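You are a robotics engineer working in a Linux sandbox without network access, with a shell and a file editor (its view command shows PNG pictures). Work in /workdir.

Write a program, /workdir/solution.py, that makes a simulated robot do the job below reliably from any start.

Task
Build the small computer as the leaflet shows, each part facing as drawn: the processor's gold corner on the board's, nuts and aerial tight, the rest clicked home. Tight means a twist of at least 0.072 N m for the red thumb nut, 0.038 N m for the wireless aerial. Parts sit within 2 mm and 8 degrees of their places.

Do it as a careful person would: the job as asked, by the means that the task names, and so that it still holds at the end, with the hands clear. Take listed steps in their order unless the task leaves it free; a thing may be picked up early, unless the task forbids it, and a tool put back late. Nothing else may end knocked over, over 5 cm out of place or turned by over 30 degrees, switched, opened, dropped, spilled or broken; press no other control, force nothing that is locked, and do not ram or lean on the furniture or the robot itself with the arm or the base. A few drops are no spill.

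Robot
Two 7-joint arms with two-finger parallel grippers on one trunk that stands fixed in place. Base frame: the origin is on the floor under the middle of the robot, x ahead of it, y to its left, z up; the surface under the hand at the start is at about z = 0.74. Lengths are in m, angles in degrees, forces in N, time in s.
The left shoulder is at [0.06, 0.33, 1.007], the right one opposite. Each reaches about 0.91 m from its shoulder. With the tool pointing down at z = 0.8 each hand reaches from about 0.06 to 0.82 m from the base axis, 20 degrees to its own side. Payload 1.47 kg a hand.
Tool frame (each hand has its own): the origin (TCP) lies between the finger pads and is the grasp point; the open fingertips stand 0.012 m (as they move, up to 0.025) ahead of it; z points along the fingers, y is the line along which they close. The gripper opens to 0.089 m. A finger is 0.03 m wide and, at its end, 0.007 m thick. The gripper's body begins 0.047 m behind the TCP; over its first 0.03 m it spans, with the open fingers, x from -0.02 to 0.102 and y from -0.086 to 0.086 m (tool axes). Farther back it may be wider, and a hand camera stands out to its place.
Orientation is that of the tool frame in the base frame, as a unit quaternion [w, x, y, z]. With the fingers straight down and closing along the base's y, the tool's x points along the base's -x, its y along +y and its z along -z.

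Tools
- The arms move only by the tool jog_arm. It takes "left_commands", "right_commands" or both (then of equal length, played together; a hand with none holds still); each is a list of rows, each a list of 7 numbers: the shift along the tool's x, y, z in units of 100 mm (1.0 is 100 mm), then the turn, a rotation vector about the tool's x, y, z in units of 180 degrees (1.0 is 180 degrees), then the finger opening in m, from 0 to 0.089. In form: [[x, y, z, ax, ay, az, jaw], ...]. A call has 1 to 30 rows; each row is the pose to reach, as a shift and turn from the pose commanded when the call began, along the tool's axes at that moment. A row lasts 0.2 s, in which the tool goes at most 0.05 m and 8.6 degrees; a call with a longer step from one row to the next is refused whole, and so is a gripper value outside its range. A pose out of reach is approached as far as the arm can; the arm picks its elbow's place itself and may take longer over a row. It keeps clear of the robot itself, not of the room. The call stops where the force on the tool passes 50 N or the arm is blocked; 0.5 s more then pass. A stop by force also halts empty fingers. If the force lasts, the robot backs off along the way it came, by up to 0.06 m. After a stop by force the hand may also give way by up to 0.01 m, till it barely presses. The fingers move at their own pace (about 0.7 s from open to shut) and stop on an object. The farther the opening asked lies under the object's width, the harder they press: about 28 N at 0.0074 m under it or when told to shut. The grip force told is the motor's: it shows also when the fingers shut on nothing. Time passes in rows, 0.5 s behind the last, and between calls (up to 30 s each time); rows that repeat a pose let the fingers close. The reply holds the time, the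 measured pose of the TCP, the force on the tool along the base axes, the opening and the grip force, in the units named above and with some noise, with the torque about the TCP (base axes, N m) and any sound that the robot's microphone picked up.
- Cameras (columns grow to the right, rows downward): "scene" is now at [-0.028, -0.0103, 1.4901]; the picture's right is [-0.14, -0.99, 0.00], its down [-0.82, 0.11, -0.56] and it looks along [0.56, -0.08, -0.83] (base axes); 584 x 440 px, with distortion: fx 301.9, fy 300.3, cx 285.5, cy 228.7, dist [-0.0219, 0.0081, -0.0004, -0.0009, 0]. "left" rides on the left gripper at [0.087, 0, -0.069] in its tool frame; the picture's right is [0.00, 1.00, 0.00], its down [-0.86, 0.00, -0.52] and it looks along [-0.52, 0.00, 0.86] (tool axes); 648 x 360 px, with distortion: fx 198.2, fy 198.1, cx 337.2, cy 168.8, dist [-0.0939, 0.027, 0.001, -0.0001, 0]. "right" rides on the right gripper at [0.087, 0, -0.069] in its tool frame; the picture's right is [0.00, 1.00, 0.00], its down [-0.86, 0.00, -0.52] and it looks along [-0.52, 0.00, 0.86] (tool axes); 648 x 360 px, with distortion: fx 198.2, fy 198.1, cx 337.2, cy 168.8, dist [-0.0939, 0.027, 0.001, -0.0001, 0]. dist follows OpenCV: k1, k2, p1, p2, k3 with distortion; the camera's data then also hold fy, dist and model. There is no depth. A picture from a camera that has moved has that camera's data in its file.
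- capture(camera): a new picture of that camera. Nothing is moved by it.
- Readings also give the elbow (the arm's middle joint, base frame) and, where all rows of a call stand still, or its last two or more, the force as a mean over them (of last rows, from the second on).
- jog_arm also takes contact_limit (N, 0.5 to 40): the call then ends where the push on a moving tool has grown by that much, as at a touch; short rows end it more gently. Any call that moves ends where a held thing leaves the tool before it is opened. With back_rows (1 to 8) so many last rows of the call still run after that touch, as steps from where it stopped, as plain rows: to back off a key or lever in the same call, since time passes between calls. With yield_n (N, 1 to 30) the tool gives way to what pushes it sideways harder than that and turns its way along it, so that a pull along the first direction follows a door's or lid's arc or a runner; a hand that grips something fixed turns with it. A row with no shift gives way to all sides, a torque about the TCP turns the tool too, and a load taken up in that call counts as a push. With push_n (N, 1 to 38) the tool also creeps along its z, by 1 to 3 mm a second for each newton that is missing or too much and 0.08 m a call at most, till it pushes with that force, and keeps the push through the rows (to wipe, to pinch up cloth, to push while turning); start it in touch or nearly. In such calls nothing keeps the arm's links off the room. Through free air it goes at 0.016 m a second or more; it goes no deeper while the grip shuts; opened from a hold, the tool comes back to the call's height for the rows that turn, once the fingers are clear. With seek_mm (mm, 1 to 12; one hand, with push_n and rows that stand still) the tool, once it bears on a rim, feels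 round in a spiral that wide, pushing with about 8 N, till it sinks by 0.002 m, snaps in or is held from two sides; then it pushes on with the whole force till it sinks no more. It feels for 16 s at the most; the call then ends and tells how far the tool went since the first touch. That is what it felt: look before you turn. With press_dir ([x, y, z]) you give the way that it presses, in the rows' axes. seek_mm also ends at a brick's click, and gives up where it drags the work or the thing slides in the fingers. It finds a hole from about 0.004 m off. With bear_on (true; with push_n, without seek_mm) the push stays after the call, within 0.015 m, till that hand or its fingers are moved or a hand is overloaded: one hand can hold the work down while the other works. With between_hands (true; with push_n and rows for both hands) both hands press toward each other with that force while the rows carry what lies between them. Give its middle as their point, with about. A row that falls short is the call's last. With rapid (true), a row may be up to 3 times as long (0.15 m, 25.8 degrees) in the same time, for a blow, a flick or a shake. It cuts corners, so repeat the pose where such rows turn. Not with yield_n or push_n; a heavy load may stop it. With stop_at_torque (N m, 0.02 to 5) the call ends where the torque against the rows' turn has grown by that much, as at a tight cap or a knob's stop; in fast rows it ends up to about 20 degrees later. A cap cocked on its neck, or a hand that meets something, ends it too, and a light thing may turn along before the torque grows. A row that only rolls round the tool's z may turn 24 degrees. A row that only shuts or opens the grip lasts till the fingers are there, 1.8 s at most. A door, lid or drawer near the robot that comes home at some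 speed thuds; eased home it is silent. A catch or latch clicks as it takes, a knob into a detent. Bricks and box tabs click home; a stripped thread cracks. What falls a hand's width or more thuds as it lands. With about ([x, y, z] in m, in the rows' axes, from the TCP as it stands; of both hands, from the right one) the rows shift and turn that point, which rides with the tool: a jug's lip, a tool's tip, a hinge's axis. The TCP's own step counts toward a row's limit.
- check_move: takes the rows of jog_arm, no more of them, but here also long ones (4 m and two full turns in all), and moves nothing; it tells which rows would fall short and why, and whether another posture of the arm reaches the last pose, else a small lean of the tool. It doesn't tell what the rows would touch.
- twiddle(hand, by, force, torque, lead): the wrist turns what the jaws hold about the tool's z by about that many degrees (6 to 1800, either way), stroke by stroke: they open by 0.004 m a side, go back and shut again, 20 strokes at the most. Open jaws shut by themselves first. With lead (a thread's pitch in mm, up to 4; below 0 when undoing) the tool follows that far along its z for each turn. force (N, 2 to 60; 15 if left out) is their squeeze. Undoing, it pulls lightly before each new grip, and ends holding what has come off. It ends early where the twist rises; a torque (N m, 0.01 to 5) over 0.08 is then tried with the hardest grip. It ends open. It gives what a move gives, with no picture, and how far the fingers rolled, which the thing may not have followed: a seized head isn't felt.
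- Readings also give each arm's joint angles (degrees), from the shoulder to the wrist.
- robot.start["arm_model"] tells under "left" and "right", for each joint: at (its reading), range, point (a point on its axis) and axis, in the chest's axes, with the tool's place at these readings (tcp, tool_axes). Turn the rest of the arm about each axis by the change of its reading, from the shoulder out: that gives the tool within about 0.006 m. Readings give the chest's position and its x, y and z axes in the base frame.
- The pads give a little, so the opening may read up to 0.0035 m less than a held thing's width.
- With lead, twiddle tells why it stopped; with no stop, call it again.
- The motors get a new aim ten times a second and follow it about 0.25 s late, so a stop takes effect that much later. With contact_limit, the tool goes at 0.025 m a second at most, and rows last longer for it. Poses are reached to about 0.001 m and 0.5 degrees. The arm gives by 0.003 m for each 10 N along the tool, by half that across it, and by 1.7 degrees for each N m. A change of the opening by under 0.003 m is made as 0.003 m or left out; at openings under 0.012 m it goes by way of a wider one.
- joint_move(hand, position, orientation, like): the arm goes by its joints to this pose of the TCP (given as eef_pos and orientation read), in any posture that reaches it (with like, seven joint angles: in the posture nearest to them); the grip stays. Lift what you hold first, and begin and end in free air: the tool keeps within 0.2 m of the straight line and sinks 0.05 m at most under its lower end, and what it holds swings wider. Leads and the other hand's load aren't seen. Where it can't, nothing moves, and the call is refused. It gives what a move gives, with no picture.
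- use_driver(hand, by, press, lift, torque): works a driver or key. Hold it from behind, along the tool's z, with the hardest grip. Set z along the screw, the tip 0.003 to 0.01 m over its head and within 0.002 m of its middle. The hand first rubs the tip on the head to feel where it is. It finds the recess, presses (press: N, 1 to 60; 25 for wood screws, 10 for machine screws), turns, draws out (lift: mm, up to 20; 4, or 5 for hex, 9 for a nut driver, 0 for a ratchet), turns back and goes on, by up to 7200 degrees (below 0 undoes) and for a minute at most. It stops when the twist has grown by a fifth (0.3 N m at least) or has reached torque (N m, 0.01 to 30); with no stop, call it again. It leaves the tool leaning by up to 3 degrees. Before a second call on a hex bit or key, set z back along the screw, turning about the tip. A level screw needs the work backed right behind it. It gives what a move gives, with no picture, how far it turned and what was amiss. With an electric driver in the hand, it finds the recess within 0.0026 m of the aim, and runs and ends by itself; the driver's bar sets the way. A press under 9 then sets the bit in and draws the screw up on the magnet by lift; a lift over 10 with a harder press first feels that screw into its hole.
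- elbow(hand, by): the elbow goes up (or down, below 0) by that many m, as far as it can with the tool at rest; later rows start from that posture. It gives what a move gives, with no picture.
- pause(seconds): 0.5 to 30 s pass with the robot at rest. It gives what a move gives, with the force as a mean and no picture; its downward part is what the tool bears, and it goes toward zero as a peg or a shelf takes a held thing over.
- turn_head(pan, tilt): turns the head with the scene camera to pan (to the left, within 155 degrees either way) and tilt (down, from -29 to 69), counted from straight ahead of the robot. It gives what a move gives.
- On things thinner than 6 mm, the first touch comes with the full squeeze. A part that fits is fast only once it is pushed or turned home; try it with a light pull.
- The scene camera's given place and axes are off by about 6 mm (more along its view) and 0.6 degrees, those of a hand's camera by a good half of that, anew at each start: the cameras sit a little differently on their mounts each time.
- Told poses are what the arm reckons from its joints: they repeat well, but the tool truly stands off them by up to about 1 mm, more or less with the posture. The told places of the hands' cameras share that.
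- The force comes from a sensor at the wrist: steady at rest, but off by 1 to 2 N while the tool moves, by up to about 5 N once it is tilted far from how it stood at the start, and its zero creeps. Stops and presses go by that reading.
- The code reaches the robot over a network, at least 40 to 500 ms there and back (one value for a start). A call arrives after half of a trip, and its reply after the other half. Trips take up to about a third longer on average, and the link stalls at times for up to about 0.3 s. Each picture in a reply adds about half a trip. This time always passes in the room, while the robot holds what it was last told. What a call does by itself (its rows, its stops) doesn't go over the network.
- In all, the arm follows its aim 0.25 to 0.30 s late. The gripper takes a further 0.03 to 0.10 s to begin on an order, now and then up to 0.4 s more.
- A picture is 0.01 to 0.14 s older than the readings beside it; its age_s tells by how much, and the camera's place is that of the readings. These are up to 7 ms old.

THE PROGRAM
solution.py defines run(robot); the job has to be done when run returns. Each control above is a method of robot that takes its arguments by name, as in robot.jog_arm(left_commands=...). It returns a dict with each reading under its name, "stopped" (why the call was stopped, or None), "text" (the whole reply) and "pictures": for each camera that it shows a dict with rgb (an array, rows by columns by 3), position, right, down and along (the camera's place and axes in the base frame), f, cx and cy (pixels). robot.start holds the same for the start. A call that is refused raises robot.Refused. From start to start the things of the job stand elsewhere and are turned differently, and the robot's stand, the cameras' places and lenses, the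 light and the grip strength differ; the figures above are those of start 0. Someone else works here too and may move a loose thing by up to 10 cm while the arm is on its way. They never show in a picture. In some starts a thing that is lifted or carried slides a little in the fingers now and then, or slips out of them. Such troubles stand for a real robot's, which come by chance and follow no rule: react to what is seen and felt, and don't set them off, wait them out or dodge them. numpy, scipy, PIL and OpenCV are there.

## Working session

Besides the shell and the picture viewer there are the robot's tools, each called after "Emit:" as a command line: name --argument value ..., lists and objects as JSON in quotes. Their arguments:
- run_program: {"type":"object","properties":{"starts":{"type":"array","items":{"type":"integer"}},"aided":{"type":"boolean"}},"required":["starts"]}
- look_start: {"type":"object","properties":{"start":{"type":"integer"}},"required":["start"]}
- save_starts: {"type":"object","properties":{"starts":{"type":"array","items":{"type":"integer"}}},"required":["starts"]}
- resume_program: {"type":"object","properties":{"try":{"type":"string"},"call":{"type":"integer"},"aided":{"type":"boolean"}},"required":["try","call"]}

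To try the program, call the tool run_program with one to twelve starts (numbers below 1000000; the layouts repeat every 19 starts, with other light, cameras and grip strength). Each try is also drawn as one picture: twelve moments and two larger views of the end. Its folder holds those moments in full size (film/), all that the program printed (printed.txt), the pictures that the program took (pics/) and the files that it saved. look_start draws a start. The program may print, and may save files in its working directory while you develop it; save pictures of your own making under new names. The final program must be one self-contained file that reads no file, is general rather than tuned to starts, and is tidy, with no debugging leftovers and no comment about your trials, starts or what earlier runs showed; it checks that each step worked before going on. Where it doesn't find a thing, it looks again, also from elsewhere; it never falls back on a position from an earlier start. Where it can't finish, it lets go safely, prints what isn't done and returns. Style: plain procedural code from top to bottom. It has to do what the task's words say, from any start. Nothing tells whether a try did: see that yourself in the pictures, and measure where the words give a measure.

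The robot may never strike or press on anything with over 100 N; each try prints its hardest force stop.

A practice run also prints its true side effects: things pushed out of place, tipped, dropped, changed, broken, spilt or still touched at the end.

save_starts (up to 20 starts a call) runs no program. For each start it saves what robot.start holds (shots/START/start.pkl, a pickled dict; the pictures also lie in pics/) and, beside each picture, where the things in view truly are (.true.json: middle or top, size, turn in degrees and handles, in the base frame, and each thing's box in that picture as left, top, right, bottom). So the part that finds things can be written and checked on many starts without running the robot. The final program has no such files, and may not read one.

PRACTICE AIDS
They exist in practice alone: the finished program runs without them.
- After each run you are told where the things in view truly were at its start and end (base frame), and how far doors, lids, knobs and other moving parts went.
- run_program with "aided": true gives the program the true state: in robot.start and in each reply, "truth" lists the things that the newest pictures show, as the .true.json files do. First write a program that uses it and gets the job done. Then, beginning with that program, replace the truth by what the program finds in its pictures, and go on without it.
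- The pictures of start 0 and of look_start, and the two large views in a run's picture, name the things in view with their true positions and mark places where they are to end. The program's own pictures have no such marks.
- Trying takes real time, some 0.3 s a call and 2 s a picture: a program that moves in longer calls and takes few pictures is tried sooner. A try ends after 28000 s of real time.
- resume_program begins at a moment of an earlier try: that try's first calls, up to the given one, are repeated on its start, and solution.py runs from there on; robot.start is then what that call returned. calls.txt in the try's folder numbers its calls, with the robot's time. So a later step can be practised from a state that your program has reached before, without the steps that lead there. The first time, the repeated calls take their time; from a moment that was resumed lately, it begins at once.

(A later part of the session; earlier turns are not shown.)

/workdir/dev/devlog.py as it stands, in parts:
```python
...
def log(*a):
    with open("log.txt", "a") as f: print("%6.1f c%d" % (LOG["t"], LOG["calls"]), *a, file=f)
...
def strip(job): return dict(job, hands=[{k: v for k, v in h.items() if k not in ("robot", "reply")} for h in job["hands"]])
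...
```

```bash
cd /workdir && cat src/h_job.py dev/n_find.py dev/devlog.py dev/mk.py dev/lg.sh dev/m2.py
```

```text
# ---------------------------------------------------------------- fitting

PROBES = [(1.6, 0), (-1.6, 0), (0, 1.6), (0, -1.6), (3.2, 0), (-3.2, 0), (1.6, 1.6), (1.6, -1.6), (-1.6, 1.6), (-1.6, -1.6)]


def bring_over(job, hand, seat, entry):
    """Carries the held part to just over its seat. Gives the tool's pose with the part seated, if it got there."""
    name = hand["holds"]

    def tool_at(yaw):
        return job["poses"]["frame"] @ seat @ turn(z=yaw) @ inverse(hand["load"])

    def cost(yaw):
        tool = tool_at(yaw)
        tight = crowding(shift(z=4) @ tool, hand["width"], things_round(job, name, tool))
        if kind_of(name) in TWISTS:
            return tight + reach_cost(hand, tool) + wrist_strain(hand, tool @ turn(z=100)) / 20
        return tight + reach_cost(hand, tool) - tool[:2, 0] @ (tool - job["poses"]["frame"])[:2, 3] / 100
    for _ in range(3):
        yaw = min(seat_turns(name), key=cost)
        travel(job, hand, shift(z=entry + 14) @ tool_at(yaw))
        if not hand["holds"]:
            break
        view = take_view(hand)
        check_load(job, hand, view)
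        if fit_group(job, "frame", [view]):
            return tool_at(yaw)
        find_frame_again(job, hand)
    return None


def height_over(hand, tool):
    return hand["pose"][2, 3] - tool[2, 3]


def lower_onto(hand, tool, entry):
    """Brings the held part down on its seat from just above, till it bears on something."""
    above = shift(z=entry + 2.5) @ tool
    move(hand, at_height(hand["aim"], max(hand["aim"][2, 3], above[2, 3])), above, step=4, rest=1)
    move(hand, shift(z=-1) @ tool, step=1.5, contact_limit=3)


def slide_in(hand, tool, entry):
    """Leans lightly on a part that bears on its seat's rim. Tells whether it is past the rim."""
    if height_over(hand, tool) > entry - 2.5:
        push(hand, 4)
    if entry - 2.5 < height_over(hand, tool) < entry - 1.2:
        push(hand, 9)
    log("fed", to_six(inverse(tool) @ hand["pose"]), hand["force"], hand["torque"])  # DEV
    return height_over(hand, tool) < entry - 2.5


def start_thread(hand, tool, entry):
    """Gives the held part half a turn under a light push. Tells whether it then withstands a light pull."""
    log("fed", to_six(inverse(tool) @ hand["pose"]), hand["force"], hand["torque"])  # DEV
    for _ in range(2):
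        play(hand, [hand["aim"] @ turn(z=angle) for angle in range(10, 101, 10)], push_n=3)
    bearing = hand["pose"]
    move(hand, shift(z=1.5) @ bearing, rest=2)
    caught = hand["force"][2] > 1.2
    log("pulled", to_six(inverse(tool) @ hand["pose"]), hand["force"])  # DEV
    move(hand, bearing, rest=1)
    return caught


def feed_in(job, hand, tool, entry, enter):
    """Tries to enter the held part at its seat, then at places round it. Tells whether it entered."""
    lower_onto(hand, tool, entry)
    if enter(hand, tool, entry):
        return still_holds(job, hand)
    away = -1 if hand["torque"][1] > 0 else 1
    for x, y in PROBES:
        if not still_holds(job, hand):
            return False
        lower_onto(hand, tool @ shift(away * x, y), entry)
        if enter(hand, tool, entry):
            return still_holds(job, hand)
    return False


def tighten(hand, twist):
    """Screws the held part down till the twist is reached twice running. Tells whether it was."""
    tight = 0
    for _ in range(8):
        reply = hand["robot"].twiddle(hand=hand["name"], by=1800, force=25, torque=twist, lead=0.7)
        note_readings(hand, reply)
        log_move(hand, hand["pose"], "twiddle stop", reply)  # DEV
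        tight = tight + 1 if "rose to the torque" in str(reply["stopped"]) else 0
        if tight == 2:
            break
    hand.update(holds=None, opening=hand["width"])
    return tight == 2


def push_home(hand, tool):
    """Pushes harder and harder till the part clicks or the fingers slide. Tells whether it clicked."""
    for force in (12, 24, 38):
        if push(hand, force):
            return True
        if height_over(hand, tool) < -2.5:
            break
    return False


def touch_top(job, hand, name, along):
    """Sets the fingertips on top of a part in its seat. Gives the tool's pose at which the part is home."""
    opening = max(hand["held_width"] - 13, 0)
    top = apply(job["poses"][name], TOPS[kind_of(name)])
    tool = pointing(top, wrist_angles(hand, hand["aim"])[0]) @ shift(along, 0 if opening else 3.7, -tip_depth(opening))
    move(hand, at_height(hand["aim"], tool[2, 3] + 20), shift(z=20) @ tool, step=10)
    set_opening(hand, opening)
    move(hand, shift(z=-2) @ tool, step=3, contact_limit=3)
    log("touched", to_six(inverse(tool) @ hand["pose"]), hand["force"], hand["torque"])  # DEV
    return tool


def seen_seated(job, hand, name):
    """Tells whether a picture shows the part in its seat."""
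    view = take_view(hand)
    fit_group(job, "frame", [view])
    pose, others = job["poses"][name], things_near(job, name)
    found, edges = refine(shape_of(name), pose, [view], [1, 1, 1, 2, 2, 0.01 if kind_of(name) in ROUND else 2], others)
    log("seated", name, to_six(inverse(pose) @ found), "edges %.2f colours %.2f" % (edges, likeness(shape_of(name), pose, [view], others)))  # DEV
    return True


def fit_part(job, hand, seat, entry):
    """Fits the held part. Tells whether it is home."""
    name, kind = hand["holds"], kind_of(hand["holds"])
    tool = bring_over(job, hand, seat, entry)
    if tool is None:
        return False
    if name == "processor":
        lower_onto(hand, tool, entry)
    elif not feed_in(job, hand, tool, entry, start_thread if kind in TWISTS else slide_in):
        return False
    home = tighten(hand, TWISTS[kind]) if kind in TWISTS else kind not in TOPS or (name != "processor" and push_home(hand, tool))
    log("home", home, to_six(inverse(tool) @ hand["pose"]), hand["force"])  # DEV
    let_go(job, hand, 45)
    job["poses"][name], job["rides on"][name] = job["poses"]["frame"] @ seat, "frame"
    seen_seated(job, hand, name)
    if kind in TOPS and not home and name != "processor":
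        home = push_home(hand, touch_top(job, hand, name, 0))
        relax(hand)
        move(hand, shift(z=30) @ hand["aim"], step=10)
    return True


def run(robot):
    job = {"hands": [new_hand(robot, "left"), new_hand(robot, "right")], "poses": {}, "rides on": {}, "last seen": {}}
    job = resumed(job, robot)  # DEV
    if not job["poses"]:
        take_stock(job)
    for number, (kind, seat, entry) in enumerate(STEPS):
        if skip_step(job, number, kind): continue  # DEV
        name = [name for name in [*LOOSE, *IN_HOLDER, "board"] if kind_of(name) == kind and job["rides on"].get(name) != "frame"][0]
        for _ in range(3):
            hand = pick_up(job, name, seat)
            if hand and fit_part(job, hand, seat, entry):
                break
            if any(hand["holds"] for hand in job["hands"]): return  # DEV
        else:
            print("Not done:", name)
            return

MATERIALS = [*COLOURS, "hole", "any", "edge"]
FLIPS = np.array([turn(*vector) for vector in Rotation.create_group("O").as_rotvec(degrees=True)])
SIGHT_LINES = np.array([line / length(line) for line in lattice(1, 2, 2, 2) + [0.05, 0.03, 0.04] if abs(line).max() > 1.5])


def skin_of(shape, count):
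    """Points spread over a shape's surface, their normals, materials and weights. Small patches get extra points."""
    corners = corners_of(shape)
    points = np.random.default_rng(0).uniform(corners.min(0) - 0.5, corners.max(0) + 0.5, (60000, 3))
    gaps = np.array([(solid["normals"] @ points.T - solid["limits"][:, None]).max(0) for solid in shape])
    skin = np.flatnonzero(abs(gaps.min(0) - 0.25) < 0.25)[:3000]
    solids = [shape[k] for k in gaps.argmin(0)[skin]]
    normals = np.array([solid["normals"][(solid["normals"] @ point - solid["limits"]).argmax()]
                        for solid, point in zip(solids, points[skin])])
    points = points[skin] - gaps.min(0)[skin, None] * normals
    materials = np.array([MATERIALS.index(solid["material"]) for solid in solids])
    share = np.bincount(materials)[materials]
    keep = np.argsort(np.arange(len(skin)) * np.sqrt(share))[:count]
    return points[keep], normals[keep], materials[keep], 4 * share[keep] ** 0.35 / (share[keep] ** 0.35).sum()


def samples_of(shape, count):
    """Points on a shape's surface and edges, with the weight of each as seen along each sight line."""
    points, normals, materials, weights = skin_of(shape, count)
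    edges = np.vstack([solid["edges"] for solid in shape if solid["outlined"]])
    ends = np.r_[0, np.cumsum(length(edges[:, 1] - edges[:, 0]) * length(edges[:, 2] - edges[:, 3]) ** 0.5)]
    along, edge = np.modf(np.interp((np.arange(count) + 0.5) / count * ends[-1], ends, np.arange(len(ends))))
    edges = edges[edge.astype(int)]
    sharp = length(edges[:, 2] - edges[:, 3]) ** 0.5
    points = np.vstack([points, edges[:, 0] + along[:, None] * (edges[:, 1] - edges[:, 0])])
    weights = np.r_[weights, 2.8 * EW / sharp / sharp.sum()]
    return {"points": np.float32(points), "materials": np.r_[materials, [MATERIALS.index("edge")] * count],
            "normals": np.float32([np.vstack([normals, edges[:, 2]]), np.vstack([normals, edges[:, 3]])]),
            "weights": np.float32([weights * ~hidden(points, 150 * line, shape, -0.05) for line in SIGHT_LINES])}


def rays_of(view):
    """For each pixel, the step in the base frame that goes one unit deeper into the picture."""
    fx, fy, cx, cy = view["lens"][:4]
    pixels = np.float32(np.indices(view["image"].shape[:2])[::-1].reshape(2, -1).T)
    level = cv2.undistortPoints(pixels[:, None].copy(), np.array([[fx, 0, cx], [0, fy, cy], [0, 0, 1]]), view["lens"][4:])
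    return np.c_[level[:, 0], np.ones(len(level))] @ view["pose"][:3, :3].T


def first_hits2(solids, eye, rays):
    depth, material = np.full(len(rays), 9999.0), np.full(len(rays), MATERIALS.index("any"))
    units = np.float32(rays / length(rays)[:, None])
    for solid in solids:
        middle = solid["middle"] - eye
        near = np.flatnonzero(middle @ middle - (units @ np.float32(middle)) ** 2 < solid["radius"] ** 2)
        start, slope = solid["normals"] @ eye - solid["limits"], solid["normals"] @ rays[near].T + 1e-9
        reach = -start[:, None] / slope
        enter, leave = np.where(slope < 0, reach, 0).max(0), np.where(slope > 0, reach, 9999).min(0)
        hit = enter < np.minimum(leave, depth[near])
        depth[near[hit]], material[near[hit]] = enter[hit], MATERIALS.index(solid["material"])
    return depth, material

EW = 1.0
def surprises(view, known):
    """For each material, how much each pixel speaks for it being there on top of the known solids, and their depth."""
    size = view["image"].shape[:2]
    depth, expected = (part.reshape(size) for part in first_hits2(known, view["pose"][:3, 3], rays_of(view)))
    shares, blurred = (material_shares(cv2.GaussianBlur(view["image"], (0, 0), blur)) for blur in (0.5, 1.5))
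    shares.update(metal=np.maximum(blurred["metal"], blurred["white"]), white=np.maximum(shares["white"], 0.8 * shares["metal"]))
    shade = 0.5 * shares["black"]
    shares = np.array([*shares.values(), shares["black"], np.ones(size, np.float32)])
    usual = np.max([share * cv2.dilate(np.uint8(expected == k), np.ones((5, 5))) for k, share in enumerate(shares)], 0)
    shares = np.maximum(shares, shade)
    evidence = shares * (1.05 - usual) - (1 - shares) * (0.3 + 0.7 * usual)
    evidence[-1] *= 0.3
    slope = np.hypot(*map(length, view["slopes"])) / (cv2.blur(view["image"].mean(2), (3, 3)) + 20) * 100
    slope = slope / (slope + 15)
    ridge = 4 * (slope - cv2.GaussianBlur(slope, (0, 0), 3))
    old = cv2.morphologyEx(np.uint8(expected), cv2.MORPH_GRADIENT, np.ones((5, 5))) > 0
    ridge = np.where(old | (expected == MATERIALS.index("any")), ridge * (1 - 0.8 * cv2.erode(usual, np.ones((5, 5)))), ridge)
    return {"evidence": np.float32(np.r_[evidence, [ridge]] * uncovered(view, ())), "depth": cv2.dilate(np.float32(depth), np.ones((3, 3))) + 2}


def evidence_for(samples, poses, views):
    """How much the views speak for a sampled shape at each of the poses."""
    points, normals, materials, score = samples["points"], samples["normals"], samples["materials"], 0
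    for view in views:
        to_camera = np.float32(inverse(view["pose"]) @ poses)
        seen = points @ to_camera[:, :3, :3].transpose(0, 2, 1) + to_camera[:, None, :3, 3]
        eyes = inverse(to_camera)[:, :3, 3]
        facing = (eyes @ normals.transpose(0, 2, 1) - (points * normals).sum(2)[:, None]) / length(eyes)[:, None]
        weight = np.where(materials == MATERIALS.index("edge"), facing[0] * facing[1] < 0, np.maximum(facing[0], 0))
        weight *= samples["weights"][(eyes @ SIGHT_LINES.T).argmax(1)]
        pixels = project(np.float32(view["lens"]), seen)
        free = seen[..., 2] < sample(view["depth"], pixels)
        pixels[..., 1] += materials * len(view["depth"])
        score += (weight * free * sample(view["evidence"].reshape(-1, view["depth"].shape[1]), pixels)).sum(1)
    return score / len(views)


def random_poses(rng, count, spread, angle):
    poses = np.tile(np.eye(4), (count, 1, 1))
    poses[:, :3, 3] = rng.normal(0, spread, (count, 3))
    poses[:, :3, :3] = Rotation.from_rotvec(rng.normal(0, angle, (count, 3)), degrees=True).as_matrix()
    return poses


def climb(samples, poses, views, counts, rng):
    """Moves the best of the poses by ever smaller random steps to where the views speak more for them."""
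    size, scores = length(samples["points"]).mean(), evidence_for(samples, poses, views)
    for count, wander in zip(counts, np.geomspace(1, 0.15, len(counts))):
        steps = np.r_[[np.eye(4)], random_poses(rng, 7, size * wander / 5, 0), random_poses(rng, 8, size * wander / 12, 18 * wander)]
        trials = poses[np.argsort(-scores)[:int(count)], None] @ steps
        scores = evidence_for(samples, trials.reshape(-1, 4, 4), views).reshape(len(trials), -1)
        poses, scores = trials[np.arange(len(trials)), scores.argmax(1)], scores.max(1)
    return poses[np.argsort(-scores)]


def hunt(shape, views, spots):
    """Poses of a shape, in any turn, that account for what the views show besides the known things; best first."""
    rng = np.random.default_rng(0)
    coarse, fine = samples_of(shape, 100), samples_of(shape, 400)
    votes = 0
    for view in views:
        seen = apply(inverse(view["pose"]), spots).reshape(-1, 100, 3)
        pixels = project(view["lens"], seen)
        best = cv2.blur(view["evidence"][np.unique(coarse["materials"])[:-1]].max(0), (3, 3))
        votes += (sample(best, pixels) * (seen[..., 2] < sample(view["depth"], pixels))).ravel()
    spots = spots[np.argsort(-votes)[:len(spots) // 100]]
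    poses = random_poses(rng, 8000, length(coarse["points"]).mean() / 3, 999)
    poses[::2, :3, :3] = [(turn(z=yaw) @ FLIPS[k % 24 * (k % 48 < 24)] @ inverse(FLIPS[0]))[:3, :3] for k, yaw in enumerate(rng.uniform(0, 360, 4000))]
    poses[:, :3, 3] += spots[(rng.random(len(poses)) ** 3 * len(spots)).astype(int)]
    poses = climb(coarse, poses, views, np.geomspace(400, 30, 16), rng)
    poses = climb(fine, poses, views, np.geomspace(30, 4, 8), rng)
    return climb(fine, np.r_[poses[0] @ FLIPS, poses[1:]], views, np.geomspace(27, 6, 14), rng), fine


def locate(shape, views, known, others, place, span):
    views = [dict(view, **surprises(view, known)) for view in views]
    spots = np.random.default_rng(0).uniform([-span, -span, 0], [span, span, 100], (200000, 3)) + [*place[:2], TABLE]
    middle = shift(*(corners_of(shape).min(0) + corners_of(shape).max(0)) / 2)
    centred = placed(shape, inverse(middle))
    poses, fine = hunt(centred, views, spots)
    fits = []
    near = [thing for thing in others if clearance(centred[:1], poses[0], [thing]) < 60]
    for pose in poses:
        found, edges = refine(centred, pose, views, [3, 3, 3, 10, 10, 10], near, 2)
        colours = evidence_for(fine, found[None], views)[0]
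        fits.append((edges + colours, found @ inverse(middle), edges, colours))
    return sorted(fits, key=lambda fit: -fit[0]), evidence_for(fine, poses, views), views

import pickle, time, os
np.set_printoptions(suppress=True, linewidth=200, precision=2)
LOG = {"n": 0, "tag": "", "t": 0, "calls": 0}
def log(*a):
    with open("log.txt", "a") as f: print("%6.1f c%d" % (LOG["t"], LOG["calls"]), *a, file=f)
def log_view(hand, picture):
    d = dict(picture, cam=hand["name"], camera=dict(hand["camera"]), pose=hand["pose"], read={k: v for k, v in hand["reply"].items() if k not in ("pictures", "truth", "arm_model")},
             poses=dict(LOG["job"]["poses"]), rides=dict(LOG["job"]["rides on"]), holds=hand["holds"], load=hand.get("load"), truth=LOG.get("truth"))
    pickle.dump(d, open("snap_%03d_%s.pkl" % (LOG["n"], LOG["tag"]), "wb")); log("view", LOG["n"], hand["name"]); LOG["n"] += 1
def log_move(hand, goal, options, reply):
    extra = {k: v for k, v in reply.items() if not k.startswith(("left", "right", "text", "truth", "time", "chest", "head", "pictures", "stopped in")) and v is not None}
    if "stopped" in extra: extra["stopped"] = extra["stopped"].split("; the commanded")[0][8:]
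    log("  mv", hand["name"][0], goal[:3, 3].round(1), "err", to_six(inverse(goal) @ hand["pose"]), "F", hand["force"], "w %.1f" % hand["width"], options or "", extra or "")
class Counted:
    def __init__(s, r): s.r = r; s.start = r.start; s.Refused = r.Refused
    def __getattr__(s, n):
        def f(**k):
            LOG["calls"] += 1
            r = getattr(s.r, n)(**k); LOG["t"] = r.get("time", LOG["t"]); LOG["truth"] = r.get("truth")
            with open("texts.txt", "a") as o: print("c%d" % LOG["calls"], n, r["text"], file=o)
            return r
        return f
def strip(job): return dict(job, hands=[{k: v for k, v in h.items() if k not in ("robot", "reply")} for h in job["hands"]])
def mark(job, what, extra={}):
    log("MARK", what); pickle.dump((strip(job), {k: v for k, v in extra.items() if k not in ("job", "hand")}), open("mark_%d.pkl" % LOG["calls"], "wb"))
def resumed(job, robot):
    if RESUME:
        import base64, zlib
        job, LOG["extra"] = pickle.loads(zlib.decompress(base64.b64decode(RESUME[1]))); LOG["calls"] = RESUME[0]
        for h in job["hands"]: note_readings(h, robot.start)
        if "seats" in job:
            LOG["extra"] = {"number": len(job["seats"]) - 1}
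            job["rides on"] = {**dict.fromkeys(IN_HOLDER, "holder"), **{n: "frame" for n in job.pop("seats") if n != "frame"}}; job["last seen"] = {}
    for h in job["hands"]: h["robot"] = Counted(robot)
    LOG["job"] = job
    return job
SKIP = ()
def skip_step(job, number, kind):
    if number < LOG.get("extra", {}).get("number", 0) or kind in SKIP or number in SKIP: return True
    LOG["tag"] = kind.replace(" ", "_"); mark(job, "step %d %s" % (number, kind), {"number": number})
import sys,glob,re,base64,zlib
# mk.py            dev build;  mk.py RUN CALL [extra.py]  dev build that resumes;  mk.py final
a=sys.argv[1:]; parts=[open(f).read() for f in sorted(glob.glob('/workdir/src/*.py'))]
if a==['final']:
    s=''.join(l for l in ''.join(parts).splitlines(True) if '# DEV' not in l)
else:
    extra=[open(x).read() for x in a if x.endswith('.py')]; a=[x for x in a if not x.endswith('.py')]
    r=(int(a[1]),base64.b64encode(zlib.compress(open(f'/workdir/runs/{a[0]}/mark_{a[1]}.pkl','rb').read())).decode()) if a else None
    s=parts[0]+f'\nRESUME={r!r}\n'+open('/workdir/dev/devlog.py').read()+''.join(parts[1:]+extra)
compile(s,'s','exec'); open('/workdir/solution.py','w').write(s); print(len(s.splitlines()),'lines')
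#!/bin/bash
# lg.sh RUN [from-call] [to-call]: the log without plain moves (ALL=1: with)
awk -v f=${2:-0} -v t=${3:-99999} -v all=${ALL:-0} '{c=substr($2,2)+0} c>=f && c<=t && (all || !/ view / && (!/  mv/ || (/stop|heard/ && !/contact_limit.: 3.*as much as/)))' /workdir/runs/$1/log.txt | sed -e "s/the force on the tool changed by as much as was asked/contact/; s/^ *[0-9.]* //; s/  */ /g; s/\[ /[/g; s/ \]/]/g; s/'//g; s/edges /e/; s/colours /c/; s/\(\.[0-9]\)[0-9]\+\([] ]\)/\1\2/g" | cut -c1-${W:-230}
from sf import *
import sys,itertools,re
exec(open('n_find.py').read())
def table_of(R):
    vs=[V(f) for f in sorted(glob.glob(R+'snap_*'))[:8]]; cam={}
    for f in sorted(glob.glob(R+'snap_*'))[::-1]:
        d=load(f); cam.setdefault(d['cam'],d['camera'])
        if len(cam)==2: break
    vs=[make_view(v,cam[v['d']['cam']]) for v in vs]
    c=new_chart(vs,6); pts=c['cells'][c['on table']>0]; r=cv2.boxPoints(cv2.minAreaRect(np.float32(pts))); r=cv2.convexHull(r)[:,0]
    r=r+5*np.sign(r.mean(0)-r)
    return prism(r,TABLE-20,TABLE,'table')
for r in sys.argv[1].split(','):
    R=f'/workdir/runs/022_start{r}/'; tab=table_of(R); fs=sorted(glob.glob(R+'snap_*')); ped=load(fs[19])['poses']['processor']
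    truth={}; name=None
    for l in open(R+'log.txt'):
        if 'DROPPED' in l: name=l.split('DROPPED ')[1].split(' [')[0]
        if 'TRUE {' in l: truth[name]=eval(l.split('TRUE ')[1])
    cache=f'/tmp/found{r}.pkl'; found=pickle.load(open(cache,'rb')) if os.path.exists(cache) else {}; order=[]; ims=[]
    for k,g in itertools.groupby(fs,lambda f:f.split('snap_')[1][4:-4]):
        if not k.startswith(('wide','close')): continue
        mode,name=k.split('_',1); name=name.replace('_',' '); order.append(name)
        if len(sys.argv)>2 and not re.search(sys.argv[2],k): continue
        vs=[V(f) for f in g]; poses={**vs[0]['d']['poses'],'pedestal':ped,**{n:p for n,p in found.items() if n in order and n!=name}}
        others=[(shape_of(n),p) for n,p in poses.items()]
        known=[tab]+[dict(s,material='any') if n=='leaflet' else s for n,p in poses.items() for s in placed(shape_of(n),p)]
        t=time.time(); fits,sc,vs=locate(shape_of(name),vs,known,others,vs[0]['tool'][:3,3],200 if mode=='wide' else 50); s,p,e,c=fits[0]
        if s>0.7: found[name]=p
        cs=corners_of(shape_of(name)); m=apply(p,(cs.min(0)+cs.max(0))/2); tr=truth.get(name); tilt=np.degrees(np.arccos(p[2,2]))
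        print(r,mode[0],name[:8],'h%.2f e%.2f c%.2f'%(sc[0],e,c),'%.0fs'%(time.time()-t),('err %.1f tilt %.0f/%d'%(length(m-1000*np.array(tr['centre'])),tilt,tr['tilt'])) if tr else 'tilt %.0f'%tilt,flush=True)
        if mode=='close' or not tr:
            im=draw(vs[1],[(shape_of(name),p)],s=6,maxw=230,others=others); cv2.putText(im,name[:7],(2,12),0,0.45,(255,255,0)); ims.append(im)
    pickle.dump(found,open(cache,'wb')); save('f'+r,grid(ims,7))
```

```bash
cd /workdir && ls runs/021_start0 | grep -v snap | grep -v mark | head -20; cat dev/sf.py dev/x3.py dev/tr.py dev/show.py dev/ed.py; cat runs/021_start0/printed.txt | head -40
```

```text
calls.txt
film
film.png
log.txt
pics
printed.txt
solution.py
texts.txt
import re,glob,pickle,time
import os; os.environ['OPENBLAS_NUM_THREADS']='1'
for f in sorted(glob.glob('/workdir/src/*.py')): exec(compile(open(f).read(),f,'exec'))
from g import load,save,grid
np.set_printoptions(suppress=True,linewidth=160,precision=2)
MR=np.eye(4); MR[:3,:3]=np.array([[0,1,0],[-0.8556,0,-0.5176],[-0.5176,0,0.8556]]).T
MOUNTS={'right':shift(86.9,-0.6,-69.08)@MR,'left':shift(86.4,-1.0,-69.1)@MR}
def V(p,c=None,gains=None):
    d=load(p); h=d['cam']
    if h=='scene': return None
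    told=shift(*(1000*np.array(d["position"]))); told[:3,:3]=Rotation.from_matrix(np.c_[d["right"],d["down"],d["along"]]).as_matrix()
    cam=d['camera'] if c is None else {'gains':np.ones(3) if gains is None else gains,'error':from_six(c),'mount':MOUNTS[h]}
    return dict(make_view({'picture':d,'told':told,'opening':1000*d['read'][h+'_width']},cam),d=d)
def corrected(v,c): return dict(v,pose=v['told']@from_six(c))
def draw(view,items,s=4,pad=12,maxw=900,others=()):
    L=[match_edges(view,sh,T,1.0,[o for j,o in enumerate(items) if j!=i]+list(others)) for i,(sh,T) in enumerate(items)]
    P=np.vstack([l['pixels'] for l in L])
    if not len(P): return np.zeros((10,10,3),np.uint8)
    lo=np.maximum(P.min(0)-pad,0).astype(int); hi=(P.max(0)+pad).astype(int)
    im=(255*(view['image'][lo[1]:hi[1],lo[0]:hi[0]]/255)**0.6).astype(np.uint8); s=min(s,maxw/max(im.shape[:2]))
    im=cv2.resize(im,None,fx=s,fy=s,interpolation=cv2.INTER_CUBIC)
    for l in L:
        for p,t,o in zip(l['pixels'],l['trust'],l['offset']):
            q=((p-lo+0.5)*s-0.5).round().astype(int); im[max(q[1]-1,0):q[1]+1,max(q[0]-1,0):q[0]+1]=(0,255,0) if t>0.3 and abs(o)<0.8 else (255,0,255)
    return im[::-1,::-1].copy()
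def shapefit(objs,views,corr0,free_corr=True,sig=1.0,its=(2,1.5,1,1,1),vs=(0.4,0.4,0.4,0.1,0.1,0.1),name='a',cols=3,maxw=620,show=None):
    """objs: list of (text, pose, leeway); text has {name=value} or {name} fields"""
    par={}
    for t,_,_ in objs:
        for n,v in re.findall(r'\{(\w+)=([-\d.]+)\}',t): par[n]=float(v)
    names=list(par); p0=np.array([par[n] for n in names]); codes=[compile(re.sub(r'\{(\w+)(=[-\d.]+)?\}',r'P_\1',t),'m','eval') for t,_,_ in objs]
    def build(p): 
        g=dict(globals(),**{'P_'+n:v for n,v in zip(names,p)}); return [eval(c,g) for c in codes]
    ed=lambda sh:np.vstack([s['edges'] for s in sh if s['outlined']])
    n=len(names); no=len(objs); nv=len(views)
    x=np.r_[np.zeros(n+6*no),corr0 if free_corr else np.zeros(9),np.zeros(6*nv)]; ic=n+6*no
    lee=np.r_[[sig]*n,np.concatenate([o[2] for o in objs]),[4,4,4,.4,.4,.4,1,1,1] if free_corr else [1e-3]*9,list(vs)*nv]
    def getview(x,k):
        v=corrected(views[k],x[ic:ic+9]) if free_corr else dict(views[k]); D=v['tool']@from_six(x[ic+9+6*k:ic+15+6*k])@inverse(v['tool']); v['pose']=D@v['pose']; v['tool']=D@v['tool']; return v
    for reach in its:
        shapes=build(p0+x[:n]); E0=[ed(s) for s in shapes]; dE=[[ed(s) for s in build(p0+x[:n]+0.01*e)] for e in np.eye(n)]
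        poses=[o[1]@from_six(x[n+6*i:n+6*i+6]) for i,o in enumerate(objs)]
        R=[];J=[];W=[]
        for k in range(nv):
            v=getview(x,k)
            for i in range(no):
                l=match_edges(v,shapes[i],poses[i],reach,[(shapes[j],poses[j]) for j in range(no) if j!=i])
                if not len(l['points']): continue
                def f(x,E=None):
                    v=getview(x,k); ll=l if E is None else dict(l,points=E[l['edge'],0]+l['along'][:,None]*(E[l['edge'],1]-E[l['edge'],0]))
                    return misses(ll,v['lens'],inverse(v['pose'])@objs[i][1]@from_six(x[n+6*i:n+6*i+6]))
                r=f(x); j=np.zeros((len(r),len(x)),np.float32)
                for a in range(n):
                    if np.abs(dE[a][i]-E0[i]).max()>0: j[:,a]=(f(x,dE[a][i])-r)/0.01
                for a in [*range(n+6*i,n+6*i+6),*range(ic,ic+9),*range(ic+9+6*k,ic+15+6*k)]:
                    y=x.copy(); y[a]+=0.01; j[:,a]=(f(y)-r)/0.01
                R.append(r);J.append(j);W.append(l['weight']*l['trust'])
        R=np.concatenate(R);J=np.vstack(J).astype(float);W=np.concatenate(W); d=np.zeros(len(x))
        for _ in range(4):
            w=W/(1+((R+J@d)/(0.4*reach))**2); H=(J.T*w)@J+np.diag(1/lee**2); d=-np.linalg.solve(H,(J.T*w)@R+x/lee**2)
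        x=x+d
    sd=np.sqrt(np.diag(np.linalg.inv(H)))
    print('median miss',np.median(abs(R+J@d)[W>0.5]).round(3),len(R))
    print(' '.join(f'{a}={b:.2f}({c:.1f})' for a,b,c in zip(names,p0+x[:n],sd)))
    poses=[o[1]@from_six(x[n+6*i:n+6*i+6]) for i,o in enumerate(objs)]; shapes=build(p0+x[:n])
    for i,T in enumerate(poses): print('pose',to_six(T),x[n+6*i:n+6*i+6])
    if free_corr: print('corr',x[ic:ic+9],sd[ic:ic+9])
    print('view sd',x[ic+9:].reshape(-1,6).std(0))
    save(name,grid([draw(getview(x,k),list(zip(shapes,poses)),6,maxw=maxw) for k in (show or range(nv))],cols))
    return x[ic:ic+9],poses
X3=np.array([0.05,2.4,-3.88,0.25,0.24,-0.04,0.24,-0.73,-0.06])
def AB(c=X3): return [V(p,c) for p in sorted(glob.glob('/workdir/runs/005_start3/snap*'))],[V(p,c) for p in sorted(glob.glob('/workdir/runs/007_start3/snap*'))]


TRUE = {'board':'mainboard','processor':'processor','spacer':'spacer','nut':'nut','memory':'memory','heat sink':'sink','fan':'fan','power module':'power','graphics card':'graphics','drive':'drive','aerial':'aerial'}
def run(robot):
    job = {"hands": [new_hand(robot, "left"), new_hand(robot, "right")], "poses": {}, "rides on": {}, "last seen": {}}
    job = resumed(job, robot)
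    rng = np.random.default_rng(int(1e4 * abs(sum(robot.start["left_eef_pos"]))))
    take_stock(job)
    gone = set()
    for number, (kind, seat, entry) in enumerate(STEPS):
        LOG["tag"] = "x"
        name = [name for name in [*LOOSE, *IN_HOLDER, "board"] if kind_of(name) == kind and job["rides on"].get(name) != "frame" and name not in gone][0]
        hand = name in job["poses"] and pick_up(job, name, seat)
        gone.add(name)
        if not hand: continue
        fit = number in (0, 2, 4) or (kind in TOPS and rng.random() < 0.25 and {"heat sink": "processor", "fan": "heat sink"}.get(kind, "board") in job["rides on"] and kind not in ("memory", "graphics card", "power module", "drive")) or number == 1
        if fit and fit_part(job, hand, seat, entry): continue
        if hand["holds"]:
            yaw = min(seat_turns(name), key=lambda yaw: reach_cost(hand, job["poses"]["frame"] @ seat @ turn(z=yaw) @ inverse(hand["load"])))
            goal = shift(z=entry + 14) @ job["poses"]["frame"] @ seat @ turn(z=yaw) @ inverse(hand["load"])
            u = rng.random()
            if u > 0.65: travel(job, hand, goal)
            elif u > 0.25:
                line = line_to(hand, hand["aim"], goal, 20); tool = at_height(line[rng.integers(len(line))], goal[2, 3] + 10)
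                while clearance(hand_shape(job, hand), tool, things_but(job, name)) < 18: tool = shift(z=10) @ tool
                travel(job, hand, tool)
        if hand["holds"]:
            hand["opening"] = min(hand["width"] + 4, 89); still_holds(job, dict(hand, opening=0)); hand["holds"] = None; forget(job, name)
            d = rng.normal(size=2) * 1.0
            for _ in range(2): play(hand, [shift(*(d * k), 3 * k) @ hand["aim"] for k in range(1, 6)])
            move(hand, shift(z=60) @ hand["aim"])
        place = np.r_[job["last seen"][name][:2], TABLE]
        hand = job["hands"][int(place[1] < 0)]
        LOG["tag"] = "wide_" + name.replace(" ", "_"); log("DROPPED", name, place)
        first = LOG["n"]; views_round(job, hand, place, 200)
        import glob
        ts = [t for n in range(first, LOG["n"]) for t in pickle.load(open(glob.glob("snap_%03d_*" % n)[0], "rb"))["truth"] or [] if TRUE[kind] in t["name"]]
        known = [corners_of(shape_of(n), p).mean(0) for n, p in job["poses"].items() if kind_of(n) == kind] + LOG.setdefault("old" + kind, [])
        ts = [t for t in ts if all(length(1000 * np.array(t["centre"]) - k) > 8 for k in known)]
        if ts:
            t = min(ts, key=lambda t: length(1000 * np.array(t["centre"]) - place)); place = 1000 * np.array(t["centre"]); LOG["old" + kind].append(place); log("TRUE", t)
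            LOG["tag"] = "close_" + name.replace(" ", "_")
            if place[2] > 730: views_round(job, hand, place, max(60, 1000 * t["foot_top_z"][1] - place[2] + 35))
        else: log("TRUE unseen")
import sys,glob,pickle,numpy as np
# tr.py RUN n… : believed poses against the truth in snaps
np.set_printoptions(suppress=True,precision=1,linewidth=200)
sys.path.insert(0,'/workdir')
src=''.join(open(f).read() for f in sorted(glob.glob('/workdir/src/[ab]*.py'))); exec(src)
N={'frame':'frame','board':'mainboard','processor':'processor','spacer':'spacer','nut':'nut','memory':'memory','heat sink':'sink','fan':'fan','power module':'power','graphics card':'graphics','drive':'drive','aerial':'aerial'}
def cmp(d,name):
    k=name.rstrip(' 1234'); p=d['poses'][name]; c=corners_of(SHAPES[k]); m=apply(p,(c.min(0)+c.max(0))/2)
    ts=[t for t in d['truth'] or [] if N[k] in t['name']]
    if not ts: return name+': -'
    t=min(ts,key=lambda t:np.linalg.norm(1000*np.array(t['centre'])-m))
    return '%s: true %s d %s yaw %s (%.0f) tilt %s'%(name,1000*np.array(t['centre']),1000*np.array(t['centre'])-m,t['yaw'],heading(p),t.get('tilt'))
if __name__=='__main__':
    names=[a for a in sys.argv[2:] if not a.isdigit()]
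    for n in [a for a in sys.argv[2:] if a.isdigit()]:
        d=pickle.load(open(glob.glob('/workdir/runs/%s/snap_%03d_*'%(sys.argv[1],int(n)))[0],'rb'))
        print(n,d['cam'],d['pose'][:3,3],'w',d['read'][d['cam']+'_width'],*[cmp(d,x) for x in (names or [x for x in (d['holds'],'frame') if x]) if x in d['poses']],sep=' | ')
import sys
from sf import *
# show.py RUN scale x0 x1 y0 y1 cols n n n ...: raw crops (turned upright)
run=sys.argv[1]; s=float(sys.argv[2]); x0,x1,y0,y1,cols=map(int,sys.argv[3:8]); ims=[]
for n in sys.argv[8:]:
    r,n=n.split(':') if ':' in n else (run,n)
    v=V(glob.glob(f'/workdir/runs/{r}*/snap_{int(n):03d}*')[0])
    im=(255*np.clip(v['image']/255,0,1)**0.7).astype(np.uint8)[::-1,::-1][y0:y1,x0:x1]
    im=cv2.resize(im,None,fx=s,fy=s,interpolation=cv2.INTER_CUBIC); cv2.putText(im,n,(4,16),0,0.6,(255,255,0),1); ims.append(im)
save('a',grid(ims,cols))
def sub(f,a,b):
    f='/workdir/src/'+f if '/' not in f else f
    s=open(f).read(); assert s.count(a)==1,(f,s.count(a),a); open(f,'w').write(s.replace(a,b))
```

View /workdir/start0/pics/000_scene.png

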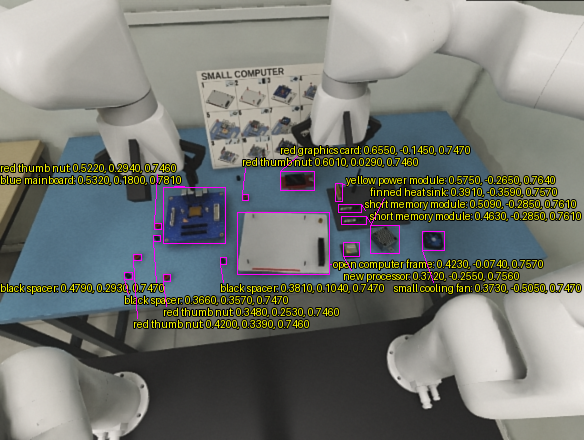

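```bash
cd /workdir && for r in 9 10 11 12 13 14; do echo "== $r"; python3 - <<EOF
name=None
for l in open('runs/022_start$r/log.txt'):
    if 'DROPPED' in l: name=l.split('DROPPED ')[1].strip()
    if 'TRUE {' in l:
        t=eval(l.split('TRUE ')[1]); print(name, [round(1000*c) for c in t['centre']], 'tilt',t['tilt'], [round(1000*c) for c in t['foot_top_z']])
    if 'TRUE unseen' in l: print(name,'unseen')
EOF
done 2>&1 | sed 's/  */ /g'; cat dev/slips.py; python3 dev/slips.py 021_start0 021_start1 021_start2 021_start4 021_start5 021_start6 021_start7 021_start8 2>&1 | tail -20
```

```text
== 9
spacer 4 [301.53 336.23 740. ] [271, 312, 746] tilt 90 [738, 755]
nut 1 [303.42 120.14 740. ] [246, 144, 747] tilt 90 [737, 758]
nut 2 [422.66 125.77 740. ] [422, 125, 746] tilt 0 [740, 753]
nut 3 [458.67 -81.57 740. ] [459, -82, 778] tilt 0 [772, 785]
nut 4 [458.42 72.71 740. ] [459, 72, 778] tilt 0 [772, 785]
processor [396.76 -4.57 740. ] [397, -4, 773] tilt 7 [768, 779]
heat sink [ 232.95 -358.24 740. ] [222, -351, 757] tilt 0 [740, 775]
fan [ 427.42 -502.11 740. ] [431, -507, 747] tilt 0 [740, 755]
memory 1 [341.4 -4.73 740. ] [344, -3, 790] tilt 7 [772, 808]
memory 2 [ 356.38 -102.6 740. ] [373, -118, 778] tilt 95 [774, 782]
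graphics card [322.66 140.41 740. ] [261, 105, 753] tilt 73 [733, 774]
power module [381.76 -68.95 740. ] [386, -66, 800] tilt 17 [773, 827]
aerial [ 451.63 -128.84 740. ] unseen
drive [ 342.13 -126.8 740. ] [337, -195, 756] tilt 96 [742, 770]
== 10
spacer 4 [553.87 74.73 740. ] [555, 73, 759] tilt 0 [752, 766]
nut 1 [322.27 70.01 740. ] [322, 69, 746] tilt 0 [740, 753]
nut 2 [545.81 86.43 740. ] unseen
nut 3 [527.34 -72.15 740. ] unseen
nut 4 [464.03 120.5 740. ] unseen
processor [ 406.94 -145.57 740. ] unseen
heat sink [ 363.54 -279.72 740. ] unseen
fan [491.01 -3.05 740. ] unseen
memory 1 [ 451.35 -128.07 740. ] unseen
memory 2 [ 460.7 -118.74 740. ] unseen
graphics card [478.18 61.65 740. ] unseen
power module [475.43 -67.5 740. ] unseen
aerial [ 553.73 -153.83 740. ] unseen
drive [ 436.04 -127.89 740. ] unseen
== 11
spacer 4 [415.23 62.37 740. ] [339, 177, 746] tilt 90 [738, 755]
nut 1 [351.81 391.3 740. ] [353, 391, 746] tilt 0 [740, 753]
nut 2 [310.71 33.4 740. ] unseen
nut 3 [ 333.95 -127.85 740. ] unseen
processor [ 277.06 -197.56 740. ] unseen
heat sink [400.46 -53.85 740. ] unseen
fan [ 338.63 -473.04 740. ] unseen
memory 1 [ 362.85 -234.3 740. ] unseen
memory 2 [ 400.34 -125.5 740. ] unseen
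graphics card [461.84 -31.24 740. ] unseen
power module [ 431.05 -162.4 740. ] unseen
aerial [ 293.9 -133.39 740. ] unseen
drive [ 407.36 -397.56 740. ] unseen
== 12
spacer 4 [495.89 92.59 740. ] [497, 92, 759] tilt 0 [752, 766]
nut 1 [292.18 263.85 740. ] [292, 264, 746] tilt 0 [740, 753]
nut 2 [371.48 -9.85 740. ] [378, -10, 777] tilt 46 [764, 789]
nut 3 [312.64 130.39 740. ] [313, 130, 746] tilt 0 [740, 753]
processor [ 321.9 -204.88 740. ] [327, -200, 756] tilt 0 [754, 759]
heat sink [437.46 -21.33 740. ] [422, -15, 794] tilt 20 [765, 822]
fan [443.09 9.07 740. ] [480, 12, 794] tilt 126 [770, 819]
memory 1 [390.02 1.69 740. ] [389, 2, 786] tilt 0 [771, 801]
memory 2 [397.59 -81.96 740. ] [398, -81, 786] tilt 7 [768, 805]
graphics card [ 311.99 -260.84 740. ] [340, -350, 750] tilt 90 [737, 762]
power module [ 484.49 -143.3 740. ] [487, -146, 760] tilt 0 [740, 780]
aerial [ 513.59 -107.11 740. ] unseen
drive [ 445.04 -332.59 740. ] unseen
== 13
spacer 4 [311.55 305.45 740. ] [304, 320, 746] tilt 90 [738, 755]
nut 1 [384.41 344.45 740. ] [388, 337, 748] tilt 47 [736, 760]
nut 2 [490. 83.89 740. ] [496, 56, 774] tilt 173 [767, 782]
nut 3 [513.19 124.03 740. ] [493, 202, 746] tilt 180 [740, 753]
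nut 4 [413.98 200.47 740. ] [415, 200, 746] tilt 0 [740, 753]
processor [482. 26.38 740. ] [481, 28, 775] tilt 11 [768, 782]
heat sink [482.88 26.45 740. ] [484, 23, 798] tilt 3 [779, 817]
fan [482.12 26.61 740. ] [482, 27, 823] tilt 3 [814, 832]
memory 1 [507.17 -20.6 740. ] [505, -21, 791] tilt 10 [771, 812]
memory 2 [518.44 -42.47 740. ] [513, -30, 789] tilt 62 [777, 800]
power module [553.58 -13.82 740. ] [556, -12, 797] tilt 7 [776, 818]
aerial [574.7 -33.74 740. ] unseen
drive [ 558.24 -165.72 740. ] unseen
== 14
spacer 4 [336.65 226.25 740. ] [337, 226, 747] tilt 0 [740, 754]
nut 1 [263.32 -64.05 740. ] [263, -64, 746] tilt 0 [740, 753]
nut 2 [304.84 120.22 740. ] [305, 120, 746] tilt 0 [740, 753]
nut 3 [497.77 -86.45 740. ] [497, -71, 774] tilt 96 [763, 785]
nut 4 [517.32 107.81 740. ] [517, 108, 746] tilt 0 [740, 753]
processor [429.42 -16.79 740. ] [411, -9, 778] tilt 13 [769, 786]
heat sink [412.43 -51.46 740. ] [408, -50, 798] tilt 11 [772, 824]
fan [434.92 -9.16 740. ] [432, -1, 800] tilt 53 [771, 829]
memory 1 [393.03 -93.71 740. ] [375, -101, 775] tilt 89 [769, 781]
memory 2 [ 458.42 -235.35 740. ] [460, -235, 761] tilt 3 [746, 776]
graphics card [312.69 215.42 740. ] [338, 157, 748] tilt 90 [738, 758]
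power module [419.4 -73.57 740. ] [427, -76, 799] tilt 26 [770, 828]
aerial [ 490.16 -134.97 740. ] unseen
drive [ 415.01 -254.98 740. ] unseen
import sys,glob,pickle,numpy as np
from tr import *
for r in sys.argv[1:]:
    print('==',r); out=[]
    for f in sorted(glob.glob('/workdir/runs/%s/snap_*'%r)):
        d=pickle.load(open(f,'rb'))
        if d['holds'] and d['truth']:
            name=d['holds']; k=name.rstrip(' 1234'); p=d['pose']@d['load']; c=corners_of(SHAPES[k]); m=apply(p,(c.min(0)+c.max(0))/2)
            ts=[t for t in d['truth'] if N[k] in t['name']]
            if not ts: out.append('%s %s -'%(f[-30:].split('snap_')[1][:3],name)); continue
            t=min(ts,key=lambda t:np.linalg.norm(1000*np.array(t['centre'])-m))
            e=(1000*np.array(t['centre'])-m)@d['pose'][:3,:3]
            out.append('%s %s %s %s t%s'%(f.split('snap_')[1][:3],name[:6],str(e).replace('  ',' '),'' if k in ROUND else '%.0f'%wrap(t['yaw']-heading(p),180),t['tilt']))
    print('; '.join(out))
== 021_start0
019 spacer [ 0.  0.7 -0.6]  t0; 022 spacer [ 0.3 0.3 -0.9]  t0; 025 spacer [0.5 0.5 0.5]  t0; 028 spacer [-0.8 -0.1 -0.2]  t0; 031 board [ 0.1 -0.1 0.1] 0 t0; 034 nut 1 [-0.2 -0.3 -0.5]  t0; 037 nut 2 [-0.1 0.5 0.2]  t0; 040 nut 3 [0.1 0.2 0.3]  t0; 043 nut 4 [-0.5 -0.1 -0.5]  t0; 046 proces [-0.7 0.6 -0.3] -0 t1; 049 heat s [-0.4 -0.1 0. ] 0 t0; 053 fan [-0.2 0.6 0.1] -0 t0; 056 memory [0.2 0.5 0.6] -0 t0; 059 memory [-0.5 -0.3 0.2] 0 t1; 062 graphi [-0.7 0.6 -1.1] 0 t45; 064 graphi [-0.5 0.4 1.2] -0 t1; 067 power  [-0.1 -0.6 0.4] -0 t0; 070 aerial -; 073 drive -
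== 021_start1
019 spacer [ 0.4 0.3 -0.4]  t0; 022 spacer [-0.2 -0.2 -0.4]  t0; 025 spacer [-0.4 0. -0.2]  t0; 028 spacer [ 0.4 -0.9 -0.4]  t0; 031 board [-0. -0.5 -0.3] -0 t0; 034 nut 1 [-0.2 -0.7 -0.7]  t0
== 021_start2
019 spacer [-0.1 -0. -0.2]  t0; 022 spacer [ 0.7 -0.6 -1.2]  t0; 025 spacer [ 2.3 -0.1 -2.2]  t0; 028 spacer [ 1.1 1.3 -0.8]  t0; 031 board [ 0.8 0.1 -0.3] -0 t1; 034 nut 1 [0.6 0.4 0.2]  t0; 037 nut 2 [-0.6 0.8 -0.3]  t0; 040 nut 3 [ 0.6 -0.  0.6]  t0; 043 nut 4 [-0.6 1.1 -1.1]  t0; 046 proces [ 0.8 -0.5 -0.5] 1 t1; 049 heat s [ 0.8 -0.7 -0.3] -0 t0; 053 fan [-1.1 -0.3 0.8] 1 t0; 056 memory [-0.5 -0.5 0.1] -0 t1; 059 memory [0.3 0.2 0.3] 0 t0; 062 graphi [-0.4 -0.3 5.4] 0 t45; 064 graphi [1. 1.6 2.3] -0 t0; 067 power  [-0.3 -0.6 -0.1] -0 t0; 070 aerial -; 073 drive -
== 021_start4
019 spacer [0.1 0.2 0.2]  t0; 022 spacer [ 0.6 -0.1 -0.5]  t0
== 021_start5
019 spacer [ 0.6 0.3 -0.3]  t0; 022 spacer [-0.  0.4 -0.6]  t0; 028 spacer [-0.1 0.1 1. ]  t90
== 021_start6
019 spacer [ 0.5 -0.3 0.7]  t0; 022 spacer [ 0.5 -0.4 0.1]  t0; 028 spacer [ 1. -0.3 0.3]  t0; 031 spacer [ 0.9 -0.7 -0.5]  t0; 034 board [ 1.1 0.3 -0.8] 0 t0; 037 nut 1 [0.2 0.7 0.4]  t1; 040 nut 2 [ 0.1 0.7 -0.2]  t1; 043 nut 3 [0.7 0.5 0.5]  t0; 046 nut 4 [ 0.1 -0.1 -0.2]  t0; 049 proces [-0.8 -0.1 -0.2] 0 t0; 052 heat s [1.5 0.8 0.2] 0 t0; 055 fan [ 0.5 0.2 -0.8] 1 t1; 058 memory [ 0.1 -0.3 1.2] -0 t1; 061 memory [-0.4 -1.  0.9] 0 t1; 064 graphics card -; 066 graphics card -; 069 power  [0.8 0.6 0.8] 0 t0; 072 aerial -; 075 drive -
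== 021_start7
019 spacer [1. 0.7 0. ]  t0; 025 spacer [-0.2 -0.1 0.3]  t0; 028 spacer [-0.4 -0.1 0. ]  t0; 031 spacer [ 0.1 -0.1 -0. ]  t0; 034 board [-0.2 0.3 -0.3] 0 t0; 037 nut 1 [-0.5 0.4 -0.3]  t0; 040 nut 2 [-0.2 0.1 -0.4]  t0; 043 nut 3 [0.7 0.3 0.5]  t1; 046 nut 4 [0. 0.5 0.1]  t0
== 021_start8
019 spacer [ 0.1 -0.1 0.2]  t0; 022 spacer [0.6 0.4 0.4]  t0; 025 spacer [-0. -0. -0.1]  t1; 028 spacer [-0.1 0.1 -0.3]  t0; 031 board [ 0.2 -0.5 -0.1] 0 t0; 034 nut 1 [-0.3 -0.  0.4]  t0; 037 nut 2 [0.3 0.2 0.4]  t0; 040 nut 3 [ 0.1 -0.6 0.7]  t0; 043 nut 4 [0.2 0.4 0.2]  t0; 046 proces [-0.7 0.5 0.1] -0 t0; 049 heat s [0.1 0.5 0.4] -1 t1
```

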